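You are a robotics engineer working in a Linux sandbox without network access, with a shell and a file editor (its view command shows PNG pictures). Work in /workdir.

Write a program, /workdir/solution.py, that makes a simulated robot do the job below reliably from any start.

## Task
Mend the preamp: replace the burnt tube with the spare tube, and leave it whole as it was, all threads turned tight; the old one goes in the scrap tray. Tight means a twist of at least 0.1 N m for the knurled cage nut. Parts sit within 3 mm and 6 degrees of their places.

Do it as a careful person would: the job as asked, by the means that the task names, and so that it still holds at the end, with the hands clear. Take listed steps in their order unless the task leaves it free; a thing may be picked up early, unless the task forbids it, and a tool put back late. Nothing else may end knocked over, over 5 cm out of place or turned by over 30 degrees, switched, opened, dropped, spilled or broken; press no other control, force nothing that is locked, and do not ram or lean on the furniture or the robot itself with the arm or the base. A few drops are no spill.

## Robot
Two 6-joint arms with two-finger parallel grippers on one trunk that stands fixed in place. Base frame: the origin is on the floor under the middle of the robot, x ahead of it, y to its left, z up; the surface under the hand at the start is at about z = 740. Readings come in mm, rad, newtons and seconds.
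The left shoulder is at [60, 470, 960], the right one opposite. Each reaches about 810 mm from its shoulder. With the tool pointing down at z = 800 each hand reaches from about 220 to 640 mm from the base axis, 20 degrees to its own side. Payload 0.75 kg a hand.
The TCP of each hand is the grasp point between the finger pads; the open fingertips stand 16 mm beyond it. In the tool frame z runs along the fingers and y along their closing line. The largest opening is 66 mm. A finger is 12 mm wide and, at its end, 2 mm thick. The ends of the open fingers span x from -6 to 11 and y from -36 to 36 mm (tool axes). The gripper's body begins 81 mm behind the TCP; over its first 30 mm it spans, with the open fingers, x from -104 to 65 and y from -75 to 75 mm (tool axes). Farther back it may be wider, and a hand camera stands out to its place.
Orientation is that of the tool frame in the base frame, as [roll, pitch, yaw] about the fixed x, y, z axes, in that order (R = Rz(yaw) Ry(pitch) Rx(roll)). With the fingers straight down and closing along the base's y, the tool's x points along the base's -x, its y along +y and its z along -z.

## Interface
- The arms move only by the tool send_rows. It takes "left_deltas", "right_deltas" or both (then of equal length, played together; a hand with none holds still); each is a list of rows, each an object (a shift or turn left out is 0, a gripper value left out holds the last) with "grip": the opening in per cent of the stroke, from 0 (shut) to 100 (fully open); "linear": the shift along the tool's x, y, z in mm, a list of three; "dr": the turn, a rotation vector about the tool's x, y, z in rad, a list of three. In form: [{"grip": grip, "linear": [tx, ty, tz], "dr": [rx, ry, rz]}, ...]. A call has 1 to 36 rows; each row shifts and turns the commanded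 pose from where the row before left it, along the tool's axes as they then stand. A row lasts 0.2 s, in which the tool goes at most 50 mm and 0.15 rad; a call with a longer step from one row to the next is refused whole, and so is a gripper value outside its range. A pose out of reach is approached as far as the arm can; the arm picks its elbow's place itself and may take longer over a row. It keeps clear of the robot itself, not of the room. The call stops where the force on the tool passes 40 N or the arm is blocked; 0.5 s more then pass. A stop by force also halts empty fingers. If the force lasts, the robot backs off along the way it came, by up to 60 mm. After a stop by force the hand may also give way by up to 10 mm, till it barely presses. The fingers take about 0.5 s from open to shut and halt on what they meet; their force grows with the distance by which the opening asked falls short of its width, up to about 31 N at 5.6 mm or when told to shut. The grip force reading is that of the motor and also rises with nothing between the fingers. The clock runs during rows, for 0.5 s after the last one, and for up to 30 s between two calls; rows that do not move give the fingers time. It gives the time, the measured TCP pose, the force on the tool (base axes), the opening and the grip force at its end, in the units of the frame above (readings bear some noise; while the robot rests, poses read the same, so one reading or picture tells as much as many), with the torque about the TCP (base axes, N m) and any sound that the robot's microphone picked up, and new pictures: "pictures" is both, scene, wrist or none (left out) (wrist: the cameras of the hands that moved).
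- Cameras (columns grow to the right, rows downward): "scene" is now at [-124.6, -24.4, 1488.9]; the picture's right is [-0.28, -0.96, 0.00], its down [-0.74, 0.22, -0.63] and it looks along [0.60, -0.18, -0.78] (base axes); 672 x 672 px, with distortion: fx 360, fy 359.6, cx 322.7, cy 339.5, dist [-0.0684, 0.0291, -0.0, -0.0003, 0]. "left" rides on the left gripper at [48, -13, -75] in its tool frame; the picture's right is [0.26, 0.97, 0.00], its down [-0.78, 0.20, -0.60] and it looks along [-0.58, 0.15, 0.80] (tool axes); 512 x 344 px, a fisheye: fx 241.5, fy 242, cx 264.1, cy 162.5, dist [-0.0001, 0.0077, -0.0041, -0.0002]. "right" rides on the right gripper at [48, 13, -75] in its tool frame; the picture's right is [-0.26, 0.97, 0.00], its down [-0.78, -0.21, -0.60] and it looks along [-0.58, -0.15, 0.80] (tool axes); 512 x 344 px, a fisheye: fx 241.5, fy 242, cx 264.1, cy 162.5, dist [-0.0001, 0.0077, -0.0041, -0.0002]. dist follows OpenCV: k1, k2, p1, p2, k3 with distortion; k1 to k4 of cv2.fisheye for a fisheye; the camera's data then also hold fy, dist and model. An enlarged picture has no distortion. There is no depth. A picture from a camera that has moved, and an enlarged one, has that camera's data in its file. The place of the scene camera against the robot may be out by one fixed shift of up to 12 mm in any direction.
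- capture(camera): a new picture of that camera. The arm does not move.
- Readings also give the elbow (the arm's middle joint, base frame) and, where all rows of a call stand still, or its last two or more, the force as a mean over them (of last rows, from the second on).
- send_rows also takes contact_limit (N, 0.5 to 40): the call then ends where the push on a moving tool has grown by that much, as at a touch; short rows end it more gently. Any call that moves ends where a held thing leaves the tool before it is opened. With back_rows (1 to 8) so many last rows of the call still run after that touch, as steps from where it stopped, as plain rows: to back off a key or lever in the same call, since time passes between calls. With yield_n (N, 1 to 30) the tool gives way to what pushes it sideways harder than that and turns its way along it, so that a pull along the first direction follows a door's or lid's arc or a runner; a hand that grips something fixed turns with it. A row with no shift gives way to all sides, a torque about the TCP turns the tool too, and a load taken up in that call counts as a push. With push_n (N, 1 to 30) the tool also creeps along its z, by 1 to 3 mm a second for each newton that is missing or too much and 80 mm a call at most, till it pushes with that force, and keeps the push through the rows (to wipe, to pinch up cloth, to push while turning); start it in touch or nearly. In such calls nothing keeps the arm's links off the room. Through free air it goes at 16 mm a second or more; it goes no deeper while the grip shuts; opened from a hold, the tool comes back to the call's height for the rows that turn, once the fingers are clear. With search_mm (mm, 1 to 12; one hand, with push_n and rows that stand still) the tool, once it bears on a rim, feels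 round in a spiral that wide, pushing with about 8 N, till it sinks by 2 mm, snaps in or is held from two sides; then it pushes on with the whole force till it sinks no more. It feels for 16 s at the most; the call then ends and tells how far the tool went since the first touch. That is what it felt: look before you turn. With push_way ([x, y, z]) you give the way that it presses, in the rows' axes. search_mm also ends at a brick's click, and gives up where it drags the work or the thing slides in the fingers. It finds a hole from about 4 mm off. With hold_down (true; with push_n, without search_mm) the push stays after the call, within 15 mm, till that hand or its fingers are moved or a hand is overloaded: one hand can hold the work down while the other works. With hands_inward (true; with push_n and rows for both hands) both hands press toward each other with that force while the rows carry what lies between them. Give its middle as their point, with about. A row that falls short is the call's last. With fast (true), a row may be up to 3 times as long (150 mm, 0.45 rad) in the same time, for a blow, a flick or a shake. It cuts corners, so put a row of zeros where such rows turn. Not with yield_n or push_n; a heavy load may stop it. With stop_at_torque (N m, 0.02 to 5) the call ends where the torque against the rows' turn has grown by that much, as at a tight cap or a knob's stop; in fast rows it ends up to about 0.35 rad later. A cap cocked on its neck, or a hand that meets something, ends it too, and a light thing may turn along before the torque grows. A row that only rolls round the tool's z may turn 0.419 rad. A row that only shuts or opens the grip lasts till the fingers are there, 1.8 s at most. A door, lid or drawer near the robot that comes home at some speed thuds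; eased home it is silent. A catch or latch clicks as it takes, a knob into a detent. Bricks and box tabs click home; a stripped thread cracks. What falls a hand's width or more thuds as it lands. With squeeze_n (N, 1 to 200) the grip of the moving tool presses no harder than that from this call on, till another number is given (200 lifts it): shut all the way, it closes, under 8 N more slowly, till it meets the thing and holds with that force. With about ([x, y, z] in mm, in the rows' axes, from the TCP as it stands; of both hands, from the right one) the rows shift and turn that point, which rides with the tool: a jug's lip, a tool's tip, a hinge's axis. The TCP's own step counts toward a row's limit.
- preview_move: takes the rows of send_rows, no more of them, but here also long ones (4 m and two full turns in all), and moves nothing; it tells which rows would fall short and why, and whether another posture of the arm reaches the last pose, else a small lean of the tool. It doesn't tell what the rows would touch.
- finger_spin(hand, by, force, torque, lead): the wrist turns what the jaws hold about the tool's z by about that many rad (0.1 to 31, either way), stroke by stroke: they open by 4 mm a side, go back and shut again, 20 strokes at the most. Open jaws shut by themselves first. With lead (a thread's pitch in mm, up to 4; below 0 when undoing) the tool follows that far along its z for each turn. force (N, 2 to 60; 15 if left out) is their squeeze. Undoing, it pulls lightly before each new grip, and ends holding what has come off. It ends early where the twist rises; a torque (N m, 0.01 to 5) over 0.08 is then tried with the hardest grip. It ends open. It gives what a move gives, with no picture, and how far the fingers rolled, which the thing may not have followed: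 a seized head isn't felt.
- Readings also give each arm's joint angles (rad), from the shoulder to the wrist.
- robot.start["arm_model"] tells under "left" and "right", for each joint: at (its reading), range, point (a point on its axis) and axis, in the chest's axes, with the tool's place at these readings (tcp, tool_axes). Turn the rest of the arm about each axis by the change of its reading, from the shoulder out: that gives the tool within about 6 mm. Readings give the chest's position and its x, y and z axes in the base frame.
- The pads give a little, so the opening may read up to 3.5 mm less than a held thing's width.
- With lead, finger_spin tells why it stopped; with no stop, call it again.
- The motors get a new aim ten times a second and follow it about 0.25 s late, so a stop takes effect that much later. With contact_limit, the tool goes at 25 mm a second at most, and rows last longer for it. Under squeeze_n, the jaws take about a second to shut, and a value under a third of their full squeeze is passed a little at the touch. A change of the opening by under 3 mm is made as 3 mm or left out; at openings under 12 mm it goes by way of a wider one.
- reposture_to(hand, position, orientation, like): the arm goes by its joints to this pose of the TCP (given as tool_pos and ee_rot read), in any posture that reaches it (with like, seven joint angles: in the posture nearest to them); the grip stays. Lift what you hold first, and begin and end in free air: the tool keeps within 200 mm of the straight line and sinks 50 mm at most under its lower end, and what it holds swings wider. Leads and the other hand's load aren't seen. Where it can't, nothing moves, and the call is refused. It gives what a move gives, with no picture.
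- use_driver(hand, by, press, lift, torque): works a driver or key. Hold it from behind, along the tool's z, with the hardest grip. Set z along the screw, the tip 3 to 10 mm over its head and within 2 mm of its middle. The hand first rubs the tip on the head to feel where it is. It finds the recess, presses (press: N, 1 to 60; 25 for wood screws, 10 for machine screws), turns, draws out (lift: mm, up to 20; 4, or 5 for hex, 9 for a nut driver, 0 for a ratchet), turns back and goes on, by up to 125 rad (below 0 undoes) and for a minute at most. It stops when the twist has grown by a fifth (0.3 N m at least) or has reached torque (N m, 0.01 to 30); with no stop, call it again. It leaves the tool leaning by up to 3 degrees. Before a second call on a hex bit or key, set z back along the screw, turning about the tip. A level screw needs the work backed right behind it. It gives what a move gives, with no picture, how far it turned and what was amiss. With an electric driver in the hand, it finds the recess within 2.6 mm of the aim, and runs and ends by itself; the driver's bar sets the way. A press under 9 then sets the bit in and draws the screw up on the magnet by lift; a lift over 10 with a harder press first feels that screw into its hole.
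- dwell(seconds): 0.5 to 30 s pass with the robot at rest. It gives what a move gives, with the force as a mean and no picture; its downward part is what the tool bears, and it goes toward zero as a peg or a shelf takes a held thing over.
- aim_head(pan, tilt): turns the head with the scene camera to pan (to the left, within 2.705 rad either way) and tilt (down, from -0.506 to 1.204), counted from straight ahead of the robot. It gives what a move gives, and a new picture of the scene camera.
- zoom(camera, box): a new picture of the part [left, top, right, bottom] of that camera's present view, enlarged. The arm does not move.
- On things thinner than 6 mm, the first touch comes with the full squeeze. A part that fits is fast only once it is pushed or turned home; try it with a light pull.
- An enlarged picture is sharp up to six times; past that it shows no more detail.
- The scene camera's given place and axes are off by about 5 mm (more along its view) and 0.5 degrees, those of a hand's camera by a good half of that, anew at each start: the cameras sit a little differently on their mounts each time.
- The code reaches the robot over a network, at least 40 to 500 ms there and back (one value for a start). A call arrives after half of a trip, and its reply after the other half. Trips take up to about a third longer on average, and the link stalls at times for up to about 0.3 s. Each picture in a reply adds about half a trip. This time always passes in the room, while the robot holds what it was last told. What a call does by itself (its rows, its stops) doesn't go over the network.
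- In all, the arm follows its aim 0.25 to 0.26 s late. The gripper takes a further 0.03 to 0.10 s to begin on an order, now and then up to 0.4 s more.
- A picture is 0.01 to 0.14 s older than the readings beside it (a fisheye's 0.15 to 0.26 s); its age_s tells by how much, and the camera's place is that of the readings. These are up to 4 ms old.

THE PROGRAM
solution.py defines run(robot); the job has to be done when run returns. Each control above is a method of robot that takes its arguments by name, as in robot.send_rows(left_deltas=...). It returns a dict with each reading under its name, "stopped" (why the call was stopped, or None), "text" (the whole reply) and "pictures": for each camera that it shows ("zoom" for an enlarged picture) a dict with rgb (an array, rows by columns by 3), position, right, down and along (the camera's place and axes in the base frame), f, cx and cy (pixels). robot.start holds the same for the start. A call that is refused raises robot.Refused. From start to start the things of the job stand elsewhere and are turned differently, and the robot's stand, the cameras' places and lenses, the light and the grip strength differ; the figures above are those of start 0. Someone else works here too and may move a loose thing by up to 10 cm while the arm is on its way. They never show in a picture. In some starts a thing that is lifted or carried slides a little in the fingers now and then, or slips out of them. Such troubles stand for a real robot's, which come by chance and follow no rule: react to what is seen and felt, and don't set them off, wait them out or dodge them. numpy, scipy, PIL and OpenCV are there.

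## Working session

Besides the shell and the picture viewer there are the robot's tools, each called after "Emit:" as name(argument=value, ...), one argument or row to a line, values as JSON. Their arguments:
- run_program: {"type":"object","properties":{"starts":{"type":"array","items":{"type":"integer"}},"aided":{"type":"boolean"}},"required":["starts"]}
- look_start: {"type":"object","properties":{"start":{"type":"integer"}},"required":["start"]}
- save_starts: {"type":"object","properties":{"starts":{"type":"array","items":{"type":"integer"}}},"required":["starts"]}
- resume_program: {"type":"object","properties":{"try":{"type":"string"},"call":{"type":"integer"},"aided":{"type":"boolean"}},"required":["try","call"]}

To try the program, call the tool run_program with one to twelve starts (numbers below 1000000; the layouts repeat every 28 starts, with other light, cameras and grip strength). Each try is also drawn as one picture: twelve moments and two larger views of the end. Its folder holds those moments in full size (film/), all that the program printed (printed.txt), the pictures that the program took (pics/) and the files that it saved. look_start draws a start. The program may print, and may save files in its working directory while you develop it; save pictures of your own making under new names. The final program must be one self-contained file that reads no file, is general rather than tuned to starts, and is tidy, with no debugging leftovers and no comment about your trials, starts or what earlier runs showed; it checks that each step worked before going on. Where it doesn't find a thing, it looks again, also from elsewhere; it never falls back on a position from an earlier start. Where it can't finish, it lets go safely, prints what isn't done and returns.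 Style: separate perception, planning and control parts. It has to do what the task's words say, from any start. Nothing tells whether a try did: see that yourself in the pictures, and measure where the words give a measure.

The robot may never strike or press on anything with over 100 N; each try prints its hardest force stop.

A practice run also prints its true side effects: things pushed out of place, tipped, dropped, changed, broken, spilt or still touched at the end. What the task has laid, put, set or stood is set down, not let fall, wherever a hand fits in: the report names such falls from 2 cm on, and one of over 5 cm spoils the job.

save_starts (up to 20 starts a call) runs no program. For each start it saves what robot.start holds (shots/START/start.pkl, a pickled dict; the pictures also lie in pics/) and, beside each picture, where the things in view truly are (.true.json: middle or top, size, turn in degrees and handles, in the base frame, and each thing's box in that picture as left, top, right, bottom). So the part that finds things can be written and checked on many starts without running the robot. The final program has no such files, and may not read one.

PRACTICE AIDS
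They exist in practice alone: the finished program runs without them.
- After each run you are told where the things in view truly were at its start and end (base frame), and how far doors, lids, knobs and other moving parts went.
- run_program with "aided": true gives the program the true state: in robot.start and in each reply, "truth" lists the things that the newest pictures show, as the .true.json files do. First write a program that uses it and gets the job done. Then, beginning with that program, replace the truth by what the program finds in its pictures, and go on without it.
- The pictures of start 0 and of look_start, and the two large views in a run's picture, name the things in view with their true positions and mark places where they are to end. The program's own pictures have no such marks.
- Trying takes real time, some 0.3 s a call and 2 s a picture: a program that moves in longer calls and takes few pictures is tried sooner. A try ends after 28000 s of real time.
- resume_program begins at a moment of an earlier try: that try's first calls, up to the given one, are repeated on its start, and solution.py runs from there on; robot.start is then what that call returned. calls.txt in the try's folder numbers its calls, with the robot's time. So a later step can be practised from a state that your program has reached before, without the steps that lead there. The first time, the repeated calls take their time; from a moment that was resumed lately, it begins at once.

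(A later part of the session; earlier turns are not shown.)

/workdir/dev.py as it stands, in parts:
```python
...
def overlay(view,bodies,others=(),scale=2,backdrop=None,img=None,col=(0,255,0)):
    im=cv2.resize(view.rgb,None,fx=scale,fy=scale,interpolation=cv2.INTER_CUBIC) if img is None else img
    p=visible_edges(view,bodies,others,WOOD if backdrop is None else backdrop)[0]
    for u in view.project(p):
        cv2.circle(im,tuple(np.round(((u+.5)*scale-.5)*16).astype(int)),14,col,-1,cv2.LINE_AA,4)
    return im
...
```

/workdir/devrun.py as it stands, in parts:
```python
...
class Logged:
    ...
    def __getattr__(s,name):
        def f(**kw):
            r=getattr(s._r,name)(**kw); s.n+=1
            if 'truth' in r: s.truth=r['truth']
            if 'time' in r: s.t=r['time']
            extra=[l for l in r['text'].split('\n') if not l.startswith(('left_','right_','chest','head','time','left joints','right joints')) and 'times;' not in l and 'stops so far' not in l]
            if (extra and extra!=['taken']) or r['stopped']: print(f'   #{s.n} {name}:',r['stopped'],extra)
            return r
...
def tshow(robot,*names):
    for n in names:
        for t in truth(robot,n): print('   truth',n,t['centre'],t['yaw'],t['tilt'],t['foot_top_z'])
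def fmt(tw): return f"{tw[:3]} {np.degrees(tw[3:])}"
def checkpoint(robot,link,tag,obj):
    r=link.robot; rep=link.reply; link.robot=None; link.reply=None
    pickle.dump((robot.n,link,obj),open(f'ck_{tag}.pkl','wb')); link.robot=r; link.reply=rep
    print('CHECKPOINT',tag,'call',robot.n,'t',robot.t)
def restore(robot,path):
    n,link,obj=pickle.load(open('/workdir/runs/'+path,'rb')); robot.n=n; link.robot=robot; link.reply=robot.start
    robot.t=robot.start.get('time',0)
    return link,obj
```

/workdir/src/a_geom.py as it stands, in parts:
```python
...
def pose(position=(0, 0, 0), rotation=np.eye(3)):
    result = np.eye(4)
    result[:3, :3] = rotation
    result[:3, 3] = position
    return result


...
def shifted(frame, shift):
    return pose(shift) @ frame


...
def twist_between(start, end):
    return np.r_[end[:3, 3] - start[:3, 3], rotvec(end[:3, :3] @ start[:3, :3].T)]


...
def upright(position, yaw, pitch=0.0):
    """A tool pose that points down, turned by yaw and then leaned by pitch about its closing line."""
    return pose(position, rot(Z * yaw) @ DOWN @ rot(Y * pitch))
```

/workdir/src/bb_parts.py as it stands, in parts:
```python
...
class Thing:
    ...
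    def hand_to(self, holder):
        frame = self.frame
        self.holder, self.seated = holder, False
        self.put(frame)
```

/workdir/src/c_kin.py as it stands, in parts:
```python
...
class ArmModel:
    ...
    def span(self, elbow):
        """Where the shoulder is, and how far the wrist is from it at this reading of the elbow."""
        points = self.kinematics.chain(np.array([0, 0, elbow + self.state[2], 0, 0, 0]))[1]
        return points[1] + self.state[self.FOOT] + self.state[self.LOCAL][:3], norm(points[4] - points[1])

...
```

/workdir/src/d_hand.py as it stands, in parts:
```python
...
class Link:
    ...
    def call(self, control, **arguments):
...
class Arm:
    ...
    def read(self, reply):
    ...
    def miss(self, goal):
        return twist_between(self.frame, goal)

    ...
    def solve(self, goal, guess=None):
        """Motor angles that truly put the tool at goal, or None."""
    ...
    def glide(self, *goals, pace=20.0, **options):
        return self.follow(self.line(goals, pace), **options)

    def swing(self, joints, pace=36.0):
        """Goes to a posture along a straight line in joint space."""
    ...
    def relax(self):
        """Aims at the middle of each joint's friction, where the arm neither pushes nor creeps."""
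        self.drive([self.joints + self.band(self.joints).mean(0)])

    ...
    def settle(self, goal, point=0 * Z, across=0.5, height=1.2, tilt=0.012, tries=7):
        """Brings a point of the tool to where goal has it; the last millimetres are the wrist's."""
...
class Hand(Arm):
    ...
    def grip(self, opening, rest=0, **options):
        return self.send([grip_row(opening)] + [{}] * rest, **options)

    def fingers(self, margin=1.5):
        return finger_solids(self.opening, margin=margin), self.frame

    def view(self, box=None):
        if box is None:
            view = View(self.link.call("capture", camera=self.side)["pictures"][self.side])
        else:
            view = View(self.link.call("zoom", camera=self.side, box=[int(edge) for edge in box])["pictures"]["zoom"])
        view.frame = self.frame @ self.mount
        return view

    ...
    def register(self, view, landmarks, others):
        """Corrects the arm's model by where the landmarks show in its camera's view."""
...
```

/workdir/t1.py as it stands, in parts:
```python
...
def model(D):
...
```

```bash
cd /workdir && cat runs/017_start2/printed.txt | cut -c1-200 | head -100
```

```text
True [ 2.75  2.64 -5.39] [-0.09 -0.04  0.04]
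swing [-0.54  2.78  5.16] [-7.17  5.94  0.09] [0.86 0.73 0.72 0.   1.5  0.08]
look 12 420 0.69 [ 0.71  5.99 12.4 ] [ 0.15 -4.1  -1.1 ]
swing [-1.92  0.26  5.21] [-7.54  6.99 -0.01] [0.81 0.82 0.7  0.06 1.46 1.84]
look 15 419 0.7 [-0.36 -0.86 -1.25] [-0.53 -0.31 -0.06]
swing [ 1.77 -0.14  2.09] [-6.45  5.46  0.19] [ 0.81  0.85  0.69  0.07  1.48 -0.24]
look 18 242 0.7 [-0.51  0.65  0.39] [-0.11 -0.16 -0.01]
lean 6.524146163725627 0.3179507959740586
glide [-1.98 -0.73 -3.85] [-1.05  1.01  0.04]
settle [-0.43  0.25 -1.54] [-0.01 -0.09 -0.08] 2
look 22 203 0.7 [ 0.23 -0.17  0.13] [-0.04 -0.06 -0.04]
down [0.04 0.79 0.9 ] [0.01 0.07 0.02]
settle [0.   0.4  1.01] [0.3  0.12 0.05] 2 [ 0.81  0.89  0.71  0.06  1.45 -0.25]
CHECKPOINT nutright call 25 t 28.7
settle [-0.26 -0.73  0.81] [-0.17 -0.41  0.15] 1
turned True 18.5 [0.48 0.22 0.04] 36.3
rise 0.1 [ 10.3  10.7 -14.7]
look 30 307 0.82 [ 0.46 -0.3   0.27] [-0.04  0.12  0.07]
   truth knurled cage nut [457.0, 148.0, 881.0] -90.0 0 [875.0, 887.0]
   truth knurled cage nut [457.0, -28.0, 882.0] -116.0 0 [876.0, 888.0]
settle [-1.85  0.21 -2.  ] [-0.08  0.49 -0.1 ] 3
turned True 18.5 [ 0.6  -0.08  2.61] 48.6
rise 3.4 [17.8 19.1 -7.3]
settle [ 0.43  0.25 -0.15] [ 0.28 -0.18  0.07] 3
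turned True 18.5 [ 0.12 -0.3   0.43] 60.9
rise 0.4 [ -3.2  -3.7 -18.3]
look 43 311 0.78 [ 0.64  0.04 -0.11] [-0.    0.07  0.11]
   truth knurled cage nut [457.0, 148.0, 881.0] -90.0 0 [875.0, 887.0]
   truth knurled cage nut [457.0, -28.0, 884.0] 172.0 0 [878.0, 890.0]
settle [-0.14 -0.37 -0.48] [0.22 0.09 0.14] 0
turned True 18.5 [ 0.53 -0.22  1.42] 70.3
rise 0.1 [  2.2   1.5 -16.3]
settle [ 0.17 -0.67 -1.96] [ 0.13 -0.01 -0.18] 1
turned True 18.5 [ 0.   -0.55  3.28] 80.6
rise 0.1 [  1.6   1.1 -16.3]
look 51 323 0.74 [ 0.17  0.05 -0.01] [-0.06  0.    0.01]
   truth knurled cage nut [457.0, 148.0, 881.0] -90.0 0 [875.0, 887.0]
   truth knurled cage nut [457.0, -28.0, 885.0] 99.0 0 [879.0, 891.0]
settle [-1.59 -2.25 -2.86] [-0.24  0.34 -0.28] 3
turned True 18.5 [0.96 0.18 2.77] 92.8
rise 0.3 [ 17.7  17.5 -10.9]
settle [-0.21 -0.37  0.77] [-0.04 -0.04  0.17] 1
turned True 18.2 [ 0.36 -0.52  0.77] 103.1
rise 18.0 [ 0.9 -1.  -6.6]
look 62 405 0.73 [-0.15  0.08 -0.07] [-0.06 -0.08  0.05]
   truth knurled cage nut [457.0, 148.0, 881.0] -90.0 0 [875.0, 887.0]
   truth knurled cage nut [459.0, -26.0, 906.0] 28.0 9 [898.0, 914.0]
look 64 488 0.71 [-0.1  -0.14 -0.49] [-0.14 -0.01  0.03]
   truth knurled cage nut [457.0, 148.0, 881.0] -90.0 0 [875.0, 887.0]
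   truth knurled cage nut [459.0, -26.0, 936.0] 28.0 11 [928.0, 945.0]
set [-0.3  -0.28 -2.12] [-0.16  0.12 -0.05] [-0.4 -1.8 16. ]
   truth knurled cage nut [457.0, 148.0, 881.0] -90.0 0 [875.0, 887.0]
   truth knurled cage nut [290.0, -123.0, 746.0] -179.0 0 [740.0, 752.0]
True [-1.62 -1.88  0.7 ] [-0.15  0.08  0.02]
swing [0.81 0.77 4.93] [-0.31 -0.2   0.05] [ 0.71  0.49  1.13 -0.    1.5  -0.08]
look 83 323 0.76 [-2.46 -5.61  9.46] [-3.73 -1.32  3.53]
swing [ 0.17 -0.91  1.54] [-0.22 -0.47 -0.07] [ 0.68  0.61  1.06 -0.03  1.52  1.67]
look 86 308 0.74 [0.56 1.92 0.05] [-0.23  0.4  -0.03]
swing [0.96 0.74 2.75] [-0.04 -0.14 -0.08] [ 0.69  0.62  1.11 -0.04  1.45 -0.41]
look 89 235 0.67 [ 0.33  0.53 -0.43] [-0.07 -0.36  0.03]
lean 0.0 0
glide [-1.04  1.31 -1.42] [ 0.    0.02 -0.19]
settle [0.19 0.38 1.11] [-0.12 -0.26  0.18] 1
look 92 213 0.6 [ 0.02  0.09 -0.07] [-0.01 -0.05  0.  ]
down [ 0.05 -1.04 -0.2 ] [-0.11  0.09 -0.31]
settle [-0.2   0.33  0.86] [ 0.34  0.19 -0.  ] 1 [ 0.69  0.64  1.17 -0.03  1.37 -0.42]
CHECKPOINT nutleft call 94 t 146.3
settle [ 0.13 -0.42  1.32] [ 0.35 -0.09  0.  ] 0
turned True 18.2 [-0.49 -0.39 -0.69] 152.5
rise 0.5 [ -5.5   3.4 -23.1]
look 98 239 0.7 [ 0.44  0.13 -0.4 ] [ 0.35  0.24 -0.11]
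   truth knurled cage nut [457.0, 148.0, 882.0] -129.0 0 [876.0, 888.0]
   truth knurled cage nut [290.0, -123.0, 746.0] -179.0 0 [740.0, 752.0]
settle [ 0.67 -2.78  2.33] [0.2  0.24 0.02] 3
turned True 18.5 [-1.52  0.83 -1.15] 164.7
rise 1.5 [  7.6  -5.9 -14.6]
settle [-0.15  0.54 -1.08] [0.24 0.68 0.12] 3
turned True 18.2 [-0.43 -0.67  1.49] 176.9
rise -0.1 [ -7.2   6.5 -16.7]
look 111 248 0.63 [ 0.32 -0.17 -0.15] [ 0.16  0.11 -0.11]
   truth knurled cage nut [457.0, 148.0, 884.0] 158.0 0 [878.0, 890.0]
   truth knurled cage nut [290.0, -123.0, 746.0] -179.0 0 [740.0, 752.0]
settle [0.27 0.25 1.45] [0.03 0.   0.32] 1
turned True 18.5 [-0.46 -0.45 -1.03] 187.3
rise 0.9 [ -5.1   5.  -20. ]
settle [-1.19  1.8  -2.12] [ 0.06 -0.11  0.04] 3
turned True 18.2 [ 0.01 -1.47  2.81] 199.5
rise 1.1 [ 17.3 -14.  -11.4]
look 122 253 0.64 [-0.04 -0.11  0.01] [0.07 0.04 0.03]
   truth knurled cage nut [457.0, 148.0, 885.0] 86.0 0 [879.0, 891.0]
   truth knurled cage nut [290.0, -123.0, 746.0] -179.0 0 [740.0, 752.0]
settle [-0.22  0.5   1.41] [-0.36 -0.46  0.13] 3
turned True 18.2 [-0.21 -1.43 -0.49] 211.8
rise 0.4 [ -2.2   3.1 -18.4]
settle [ 0.13 -0.26 -0.22] [-0.2  -0.22 -0.15] 3
turned True 18.5 [-0.64 -0.35  0.73] 224.1
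rise 14.2 [ 1.9 -1.8 -7.1]
look 135 274 0.6 [ 0.05 -0.37 -0.26] [ 0.01 -0.03  0.  ]
   truth knurled cage nut [457.0, 148.0, 901.0] 10.0 2 [894.0, 907.0]
   truth knurled cage nut [290.0, -123.0, 746.0] -179.0 0 [740.0, 752.0]
```

```bash
cd /workdir
python3 - <<'EOF'
s=open('/workdir/devrun.py').read()
s=s.replace("r=getattr(s._r,name)(**kw); s.n+=1","t0=time.time(); r=getattr(s._r,name)(**kw); s.n+=1\n            open('timing.txt','a').write(f\"{s.n} {name} {time.time()-t0:.2f} {r.get('time',0)} {t0:.2f}\\n\")")
open('/workdir/devrun.py','w').write(s)
EOF
cat > solution.py <<'EOF'
import sys; sys.path.insert(0,'/workdir')
from devrun import *
def run(robot):
    robot=Logged(robot); link,marks=restore(robot,'017_start2/ck_nutsoff.pkl'); L,R=link.hands
    ch,cage,bar=marks; P=ch.frame; c=P[:3,3]
    def look(H,extra=()):
        v=H.view(); b=H.frame; f=H.register(v,[m.body for m in marks],[m.body for m in extra]); print('look',robot.n,f.count,round(f.support,2),fmt(twist_between(b,H.frame)))
        cv2.imwrite(f'look{robot.n:03}.jpg',overlay(v,[m.body for m in marks+list(extra)],[H.fingers()])[:,:,::-1]); pickle.dump(v,open(f'view{robot.n:03}.pkl','wb')); return v
    def home(H): H.swing(H.solve(upright((280,330*H.sign,1050),0)))
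    H=L
    print([ (e,L.model.span(e)) for e in (0.03,.4,.7)])
    for thing,gz,lift,spot,pitch,name,op in ((cage,151,105,(345,40),20,'tube cage',30),(bar,139,40,(285,30),12,'clamp bar',40)):
        G=upright(c+Z*gz,90*DEG,pitch*DEG)
        print(H.solve(G),H.solve(shifted(G,Z*lift)))
        H.grip(op); H.swing(H.solve(shifted(G,Z*70))); H.relax(); look(H); H.glide(shifted(G,Z*25),pace=12); H.relax(); look(H); H.view((130,20,400,290))
        H.glide(G,pace=5); print('settle',fmt(H.settle(G,tries=3))); H.relax(); look(H)
        H.grip(0,squeeze_n=30); print('grip',H.opening,H.squeeze); thing.hand_to(H); marks.remove(thing); look(H,[thing]); tshow(robot,name)
        H.glide(shifted(G,Z*15),pace=4); print('lift',fmt(H.miss(shifted(G,Z*15))),H.force); look(H,[thing]); tshow(robot,name)
        H.glide(shifted(G,Z*lift),pace=10); print('lift',fmt(H.miss(shifted(G,Z*lift))),H.force); look(H,[thing]); tshow(robot,name)
        D=pose((*spot,740))@inv(thing.place)
        H.glide(pose((*D[:2,3],G[2,3]+lift),D[:3,:3]),shifted(D,Z*15),pace=20); H.glide(shifted(D,-2*Z),pace=4,push=0*Z); print('set',fmt(H.miss(D)),H.force)
        H.relax(); thing.hand_to(None); H.grip(op); H.glide(shifted(D,50*Z)); H.relax(); look(H,[thing]); H.view((130,20,400,290)); tshow(robot,name)
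        H.glide(pose((*D[:2,3],960),D[:3,:3]),pace=30)
        checkpoint(robot,link,name.split()[1],(marks,cage,bar))
    for yaw,pitch,dz in ((90,12,190),(0,15,170),(-45,0,160)):
        H.swing(H.solve(upright(c+Z*dz,yaw*DEG,pitch*DEG))); H.relax(); look(H); H.view((130,20,400,290))
    home(H)
    v=link.call('zoom',camera='scene',box=[180,220,330,370])
    checkpoint(robot,link,'open',(marks,cage,bar))
EOF
```

```text
(no output)
```

Emit:
resume_program(
  try="017_start2",
  call=147,
  aided=true,
)

```text
start 2: the program ran to its end; ended at 307 s after 69 calls; force stops 0; side effects: none; picture: runs/018_start2/film.png
truly, at the start (base frame, mm): clamp bar middle [457.0, 60.0, 868.0], turned -90.0 degrees; tube cage middle [457.0, 60.0, 841.0], turned -90.0 degrees; left tube middle [457.0, 107.0, 830.0], turned -90.0 degrees; spare tube middle [441.0, 367.0, 754.0], turned 161.0 degrees; right tube middle [457.0, 13.0, 830.0], turned -90.0 degrees; knurled cage nut middle [457.0, 148.0, 881.0], turned -90.0 degrees; knurled cage nut middle [457.0, -28.0, 881.0], turned -90.0 degrees; burnt tube middle [457.0, 60.0, 830.0], turned -90.0 degrees; scrap tray top [490.0, -153.0, 744.0], turned -123.0 degrees; tube stand middle [424.0, 235.0, 749.0], turned -60.0 degrees; scrap tray middle [490.0, -153.0, 753.0], turned -123.0 degrees; tube preamp middle [495.0, 60.0, 811.0], turned -90.0 degrees
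truly, at the end (base frame, mm): clamp bar middle [295.0, 23.0, 744.0], turned -91.0 degrees; tube cage middle [368.0, 33.0, 790.0], turned -92.0 degrees; left tube middle [457.0, 107.0, 830.0], turned -90.0 degrees; spare tube middle [441.0, 367.0, 754.0], turned 161.0 degrees; right tube middle [456.0, 13.0, 830.0], turned -90.0 degrees; knurled cage nut middle [294.0, 181.0, 746.0], turned -111.0 degrees; knurled cage nut middle [290.0, -123.0, 746.0], turned -179.0 degrees; burnt tube middle [456.0, 60.0, 830.0], turned -90.0 degrees; scrap tray top [490.0, -153.0, 744.0], turned -123.0 degrees; tube stand middle [424.0, 235.0, 749.0], turned -60.0 degrees; scrap tray middle [490.0, -153.0, 753.0], turned -123.0 degrees; tube preamp middle [494.0, 60.0, 811.0], turned -90.0 degrees
[(0.03, (array([ 53.74, 473.51, 960.  ]), 603.7136382610155)), (0.4, (array([ 53.74, 473.51, 960.  ]), 602.973347459702)), (0.7, (array([ 53.74, 473.51, 960.  ]), 587.2438559115253))]
[0.72 0.69 1.12 0.26 1.14 2.13] [0.72 0.65 0.84 0.23 1.45 2.22]
look 151 484 0.76 [ 0.72 -0.8   0.78] [-0.39 -0.35  0.27]
look 154 373 0.71 [0.52 0.27 0.25] [ 0.   -0.15  0.06]
settle [ 0.1  -0.3   0.36] [-0.15  0.03 -0.04]
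look 158 304 0.72 [ 0.56  0.51 -0.21] [-0.04 -0.12  0.02]
grip 13.7 20.8
look 160 62 0.52 [-0.04 -0.02  0.04] [-0.02 -0.05 -0.02]
   truth tube cage [457.0, 59.0, 841.0] -90.0 0 [791.0, 892.0]
lift [ 0.61 -0.31  7.53] [-0.4  -0.28 -0.2 ] [  0.3  -0.3 -11. ]
look 162 61 0.54 [-0.25 -0.09 -0.1 ] [-0.    0.07 -0.02]
   truth tube cage [455.0, 60.0, 849.0] -90.0 1 [798.0, 901.0]
lift [ 0.06 -0.22 10.94] [-0.76 -0.83  0.06] [-16.   13.9  -9.6]
look 164 124 0.78 [-0.51 -0.42  0.08] [-0.17  0.09 -0.05]
   truth tube cage [455.0, 60.0, 937.0] -90.0 1 [884.0, 989.0]
set [-1.68  0.16 -2.47] [ 0.39  0.17 -0.13] [ 3.2 -2.2 11.2]
look 171 95 0.41 [0. 0. 0.] [0. 0. 0.]
   truth tube cage [349.0, 40.0, 790.0] -90.0 0 [740.0, 841.0]
CHECKPOINT cage call 173 t 267.4
[0.75 0.78 0.98 0.13 1.28 2.22] [0.75 0.75 0.89 0.12 1.39 2.24]
look 177 280 0.72 [-0.05  0.04 -0.55] [ 0.05 -0.12 -0.  ]
look 180 247 0.73 [ 0.19 -0.2   0.47] [ 0.07 -0.08 -0.02]
settle [-0.18 -0.05 -0.14] [-0.23 -0.08  0.08]
look 187 180 0.7 [0.62 0.28 0.61] [ 0.03 -0.03  0.  ]
grip 23.0 20.7
look 189 77 0.76 [ 0.05 -0.01 -0.22] [ 0.05 -0.11  0.02]
   truth clamp bar [457.0, 60.0, 868.0] -90.0 0 [863.0, 873.0]
lift [ 0.06 -0.99 -2.52] [ 0.08  0.01 -0.22] [ 13.5 -12.8  -1.7]
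look 191 53 0.58 [-0.2  -0.19 -0.16] [-0.04  0.06 -0.02]
   truth clamp bar [457.0, 60.0, 886.0] -90.0 1 [881.0, 891.0]
lift [ 0.14 -1.09  2.47] [-0.23 -0.28 -0.01] [-0.7  0.8 -9.2]
look 193 67 0.64 [-0.7  -0.04 -0.41] [-0.03  0.19 -0.02]
   truth clamp bar [456.0, 60.0, 907.0] -90.0 0 [902.0, 911.0]
set [ -5.73   8.43 -17.88] [2.17 1.28 0.21] [-11.1  14.   22.4]
look 200 17 0.12 [0. 0. 0.] [0. 0. 0.]
   truth clamp bar [295.0, 23.0, 744.0] -91.0 0 [740.0, 749.0]
CHECKPOINT bar call 202 t 294.1
look 205 140 0.73 [-0.13  0.13  0.22] [ 0.12  0.05 -0.04]
look 209 173 0.76 [1.07 0.07 0.49] [-0.03 -0.1  -0.01]
look 213 179 0.62 [0.08 0.2  0.28] [ 0.11 -0.01  0.01]
CHECKPOINT open call 216 t 306.8
```

```bash
cd /workdir && ls runs | tail -2; cat runs/018*/printed.txt | cut -c1-200 | head -100
```

```text
017_start2
018_start2
[(0.03, (array([ 53.74, 473.51, 960.  ]), 603.7136382610155)), (0.4, (array([ 53.74, 473.51, 960.  ]), 602.973347459702)), (0.7, (array([ 53.74, 473.51, 960.  ]), 587.2438559115253))]
[0.72 0.69 1.12 0.26 1.14 2.13] [0.72 0.65 0.84 0.23 1.45 2.22]
look 151 484 0.76 [ 0.72 -0.8   0.78] [-0.39 -0.35  0.27]
look 154 373 0.71 [0.52 0.27 0.25] [ 0.   -0.15  0.06]
settle [ 0.1  -0.3   0.36] [-0.15  0.03 -0.04]
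look 158 304 0.72 [ 0.56  0.51 -0.21] [-0.04 -0.12  0.02]
grip 13.7 20.8
look 160 62 0.52 [-0.04 -0.02  0.04] [-0.02 -0.05 -0.02]
   truth tube cage [457.0, 59.0, 841.0] -90.0 0 [791.0, 892.0]
lift [ 0.61 -0.31  7.53] [-0.4  -0.28 -0.2 ] [  0.3  -0.3 -11. ]
look 162 61 0.54 [-0.25 -0.09 -0.1 ] [-0.    0.07 -0.02]
   truth tube cage [455.0, 60.0, 849.0] -90.0 1 [798.0, 901.0]
lift [ 0.06 -0.22 10.94] [-0.76 -0.83  0.06] [-16.   13.9  -9.6]
look 164 124 0.78 [-0.51 -0.42  0.08] [-0.17  0.09 -0.05]
   truth tube cage [455.0, 60.0, 937.0] -90.0 1 [884.0, 989.0]
set [-1.68  0.16 -2.47] [ 0.39  0.17 -0.13] [ 3.2 -2.2 11.2]
look 171 95 0.41 [0. 0. 0.] [0. 0. 0.]
   truth tube cage [349.0, 40.0, 790.0] -90.0 0 [740.0, 841.0]
CHECKPOINT cage call 173 t 267.4
[0.75 0.78 0.98 0.13 1.28 2.22] [0.75 0.75 0.89 0.12 1.39 2.24]
look 177 280 0.72 [-0.05  0.04 -0.55] [ 0.05 -0.12 -0.  ]
look 180 247 0.73 [ 0.19 -0.2   0.47] [ 0.07 -0.08 -0.02]
settle [-0.18 -0.05 -0.14] [-0.23 -0.08  0.08]
look 187 180 0.7 [0.62 0.28 0.61] [ 0.03 -0.03  0.  ]
grip 23.0 20.7
look 189 77 0.76 [ 0.05 -0.01 -0.22] [ 0.05 -0.11  0.02]
   truth clamp bar [457.0, 60.0, 868.0] -90.0 0 [863.0, 873.0]
lift [ 0.06 -0.99 -2.52] [ 0.08  0.01 -0.22] [ 13.5 -12.8  -1.7]
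look 191 53 0.58 [-0.2  -0.19 -0.16] [-0.04  0.06 -0.02]
   truth clamp bar [457.0, 60.0, 886.0] -90.0 1 [881.0, 891.0]
lift [ 0.14 -1.09  2.47] [-0.23 -0.28 -0.01] [-0.7  0.8 -9.2]
look 193 67 0.64 [-0.7  -0.04 -0.41] [-0.03  0.19 -0.02]
   truth clamp bar [456.0, 60.0, 907.0] -90.0 0 [902.0, 911.0]
set [ -5.73   8.43 -17.88] [2.17 1.28 0.21] [-11.1  14.   22.4]
look 200 17 0.12 [0. 0. 0.] [0. 0. 0.]
   truth clamp bar [295.0, 23.0, 744.0] -91.0 0 [740.0, 749.0]
CHECKPOINT bar call 202 t 294.1
look 205 140 0.73 [-0.13  0.13  0.22] [ 0.12  0.05 -0.04]
look 209 173 0.76 [1.07 0.07 0.49] [-0.03 -0.1  -0.01]
look 213 179 0.62 [0.08 0.2  0.28] [ 0.11 -0.01  0.01]
CHECKPOINT open call 216 t 306.8
```

```bash
cd /workdir && ls && wc -l src/*.py && ls runs/018_start2 runs/018_start2/pics | head -100
```

```text
__pycache__
bundle.py
cams1.pkl
cams2.pkl
dev.py
devrun.py
lib0.py
mont.py
pics
runs
shots
solution.py
src
start0
t1.py
t2.py
t3.py
t4.py
t5.py
t6.py
t7.py
t8.py
   79 src/a_geom.py
  319 src/ba_vision.py
   84 src/bb_parts.py
  118 src/c_kin.py
  317 src/d_hand.py
  917 total
runs/018_start2:
calls.txt
ck_bar.pkl
ck_cage.pkl
ck_open.pkl
film
film.png
look151.jpg
look154.jpg
look158.jpg
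look160.jpg
look162.jpg
look164.jpg
look171.jpg
look177.jpg
look180.jpg
look187.jpg
look189.jpg
look191.jpg
look193.jpg
look200.jpg
look205.jpg
look209.jpg
look213.jpg
pics
printed.txt
solution.py
timing.txt
view151.pkl
view154.pkl
view158.pkl
view160.pkl
view162.pkl
view164.pkl
view171.pkl
view177.pkl
view180.pkl
view187.pkl
view189.pkl
view191.pkl
view193.pkl
view200.pkl
view205.pkl
view209.pkl
view213.pkl

runs/018_start2/pics:
183_left.json
183_left.png
186_left.json
186_left.png
187_zoom.json
187_zoom.png
190_left.json
190_left.png
192_left.json
192_left.png
194_left.json
194_left.png
196_left.json
196_left.png
204_left.json
204_left.png
205_zoom.json
205_zoom.png
210_left.json
210_left.png
213_left.json
213_left.png
214_zoom.json
214_zoom.png
221_left.json
221_left.png
223_left.json
223_left.png
225_left.json
225_left.png
227_left.json
227_left.png
235_left.json
235_left.png
236_zoom.json
236_zoom.png
240_left.json
240_left.png
241_zoom.json
241_zoom.png
244_left.json
244_left.png
245_zoom.json
245_zoom.png
248_left.json
248_left.png
249_zoom.json
249_zoom.png
252_zoom.json
252_zoom.png
```

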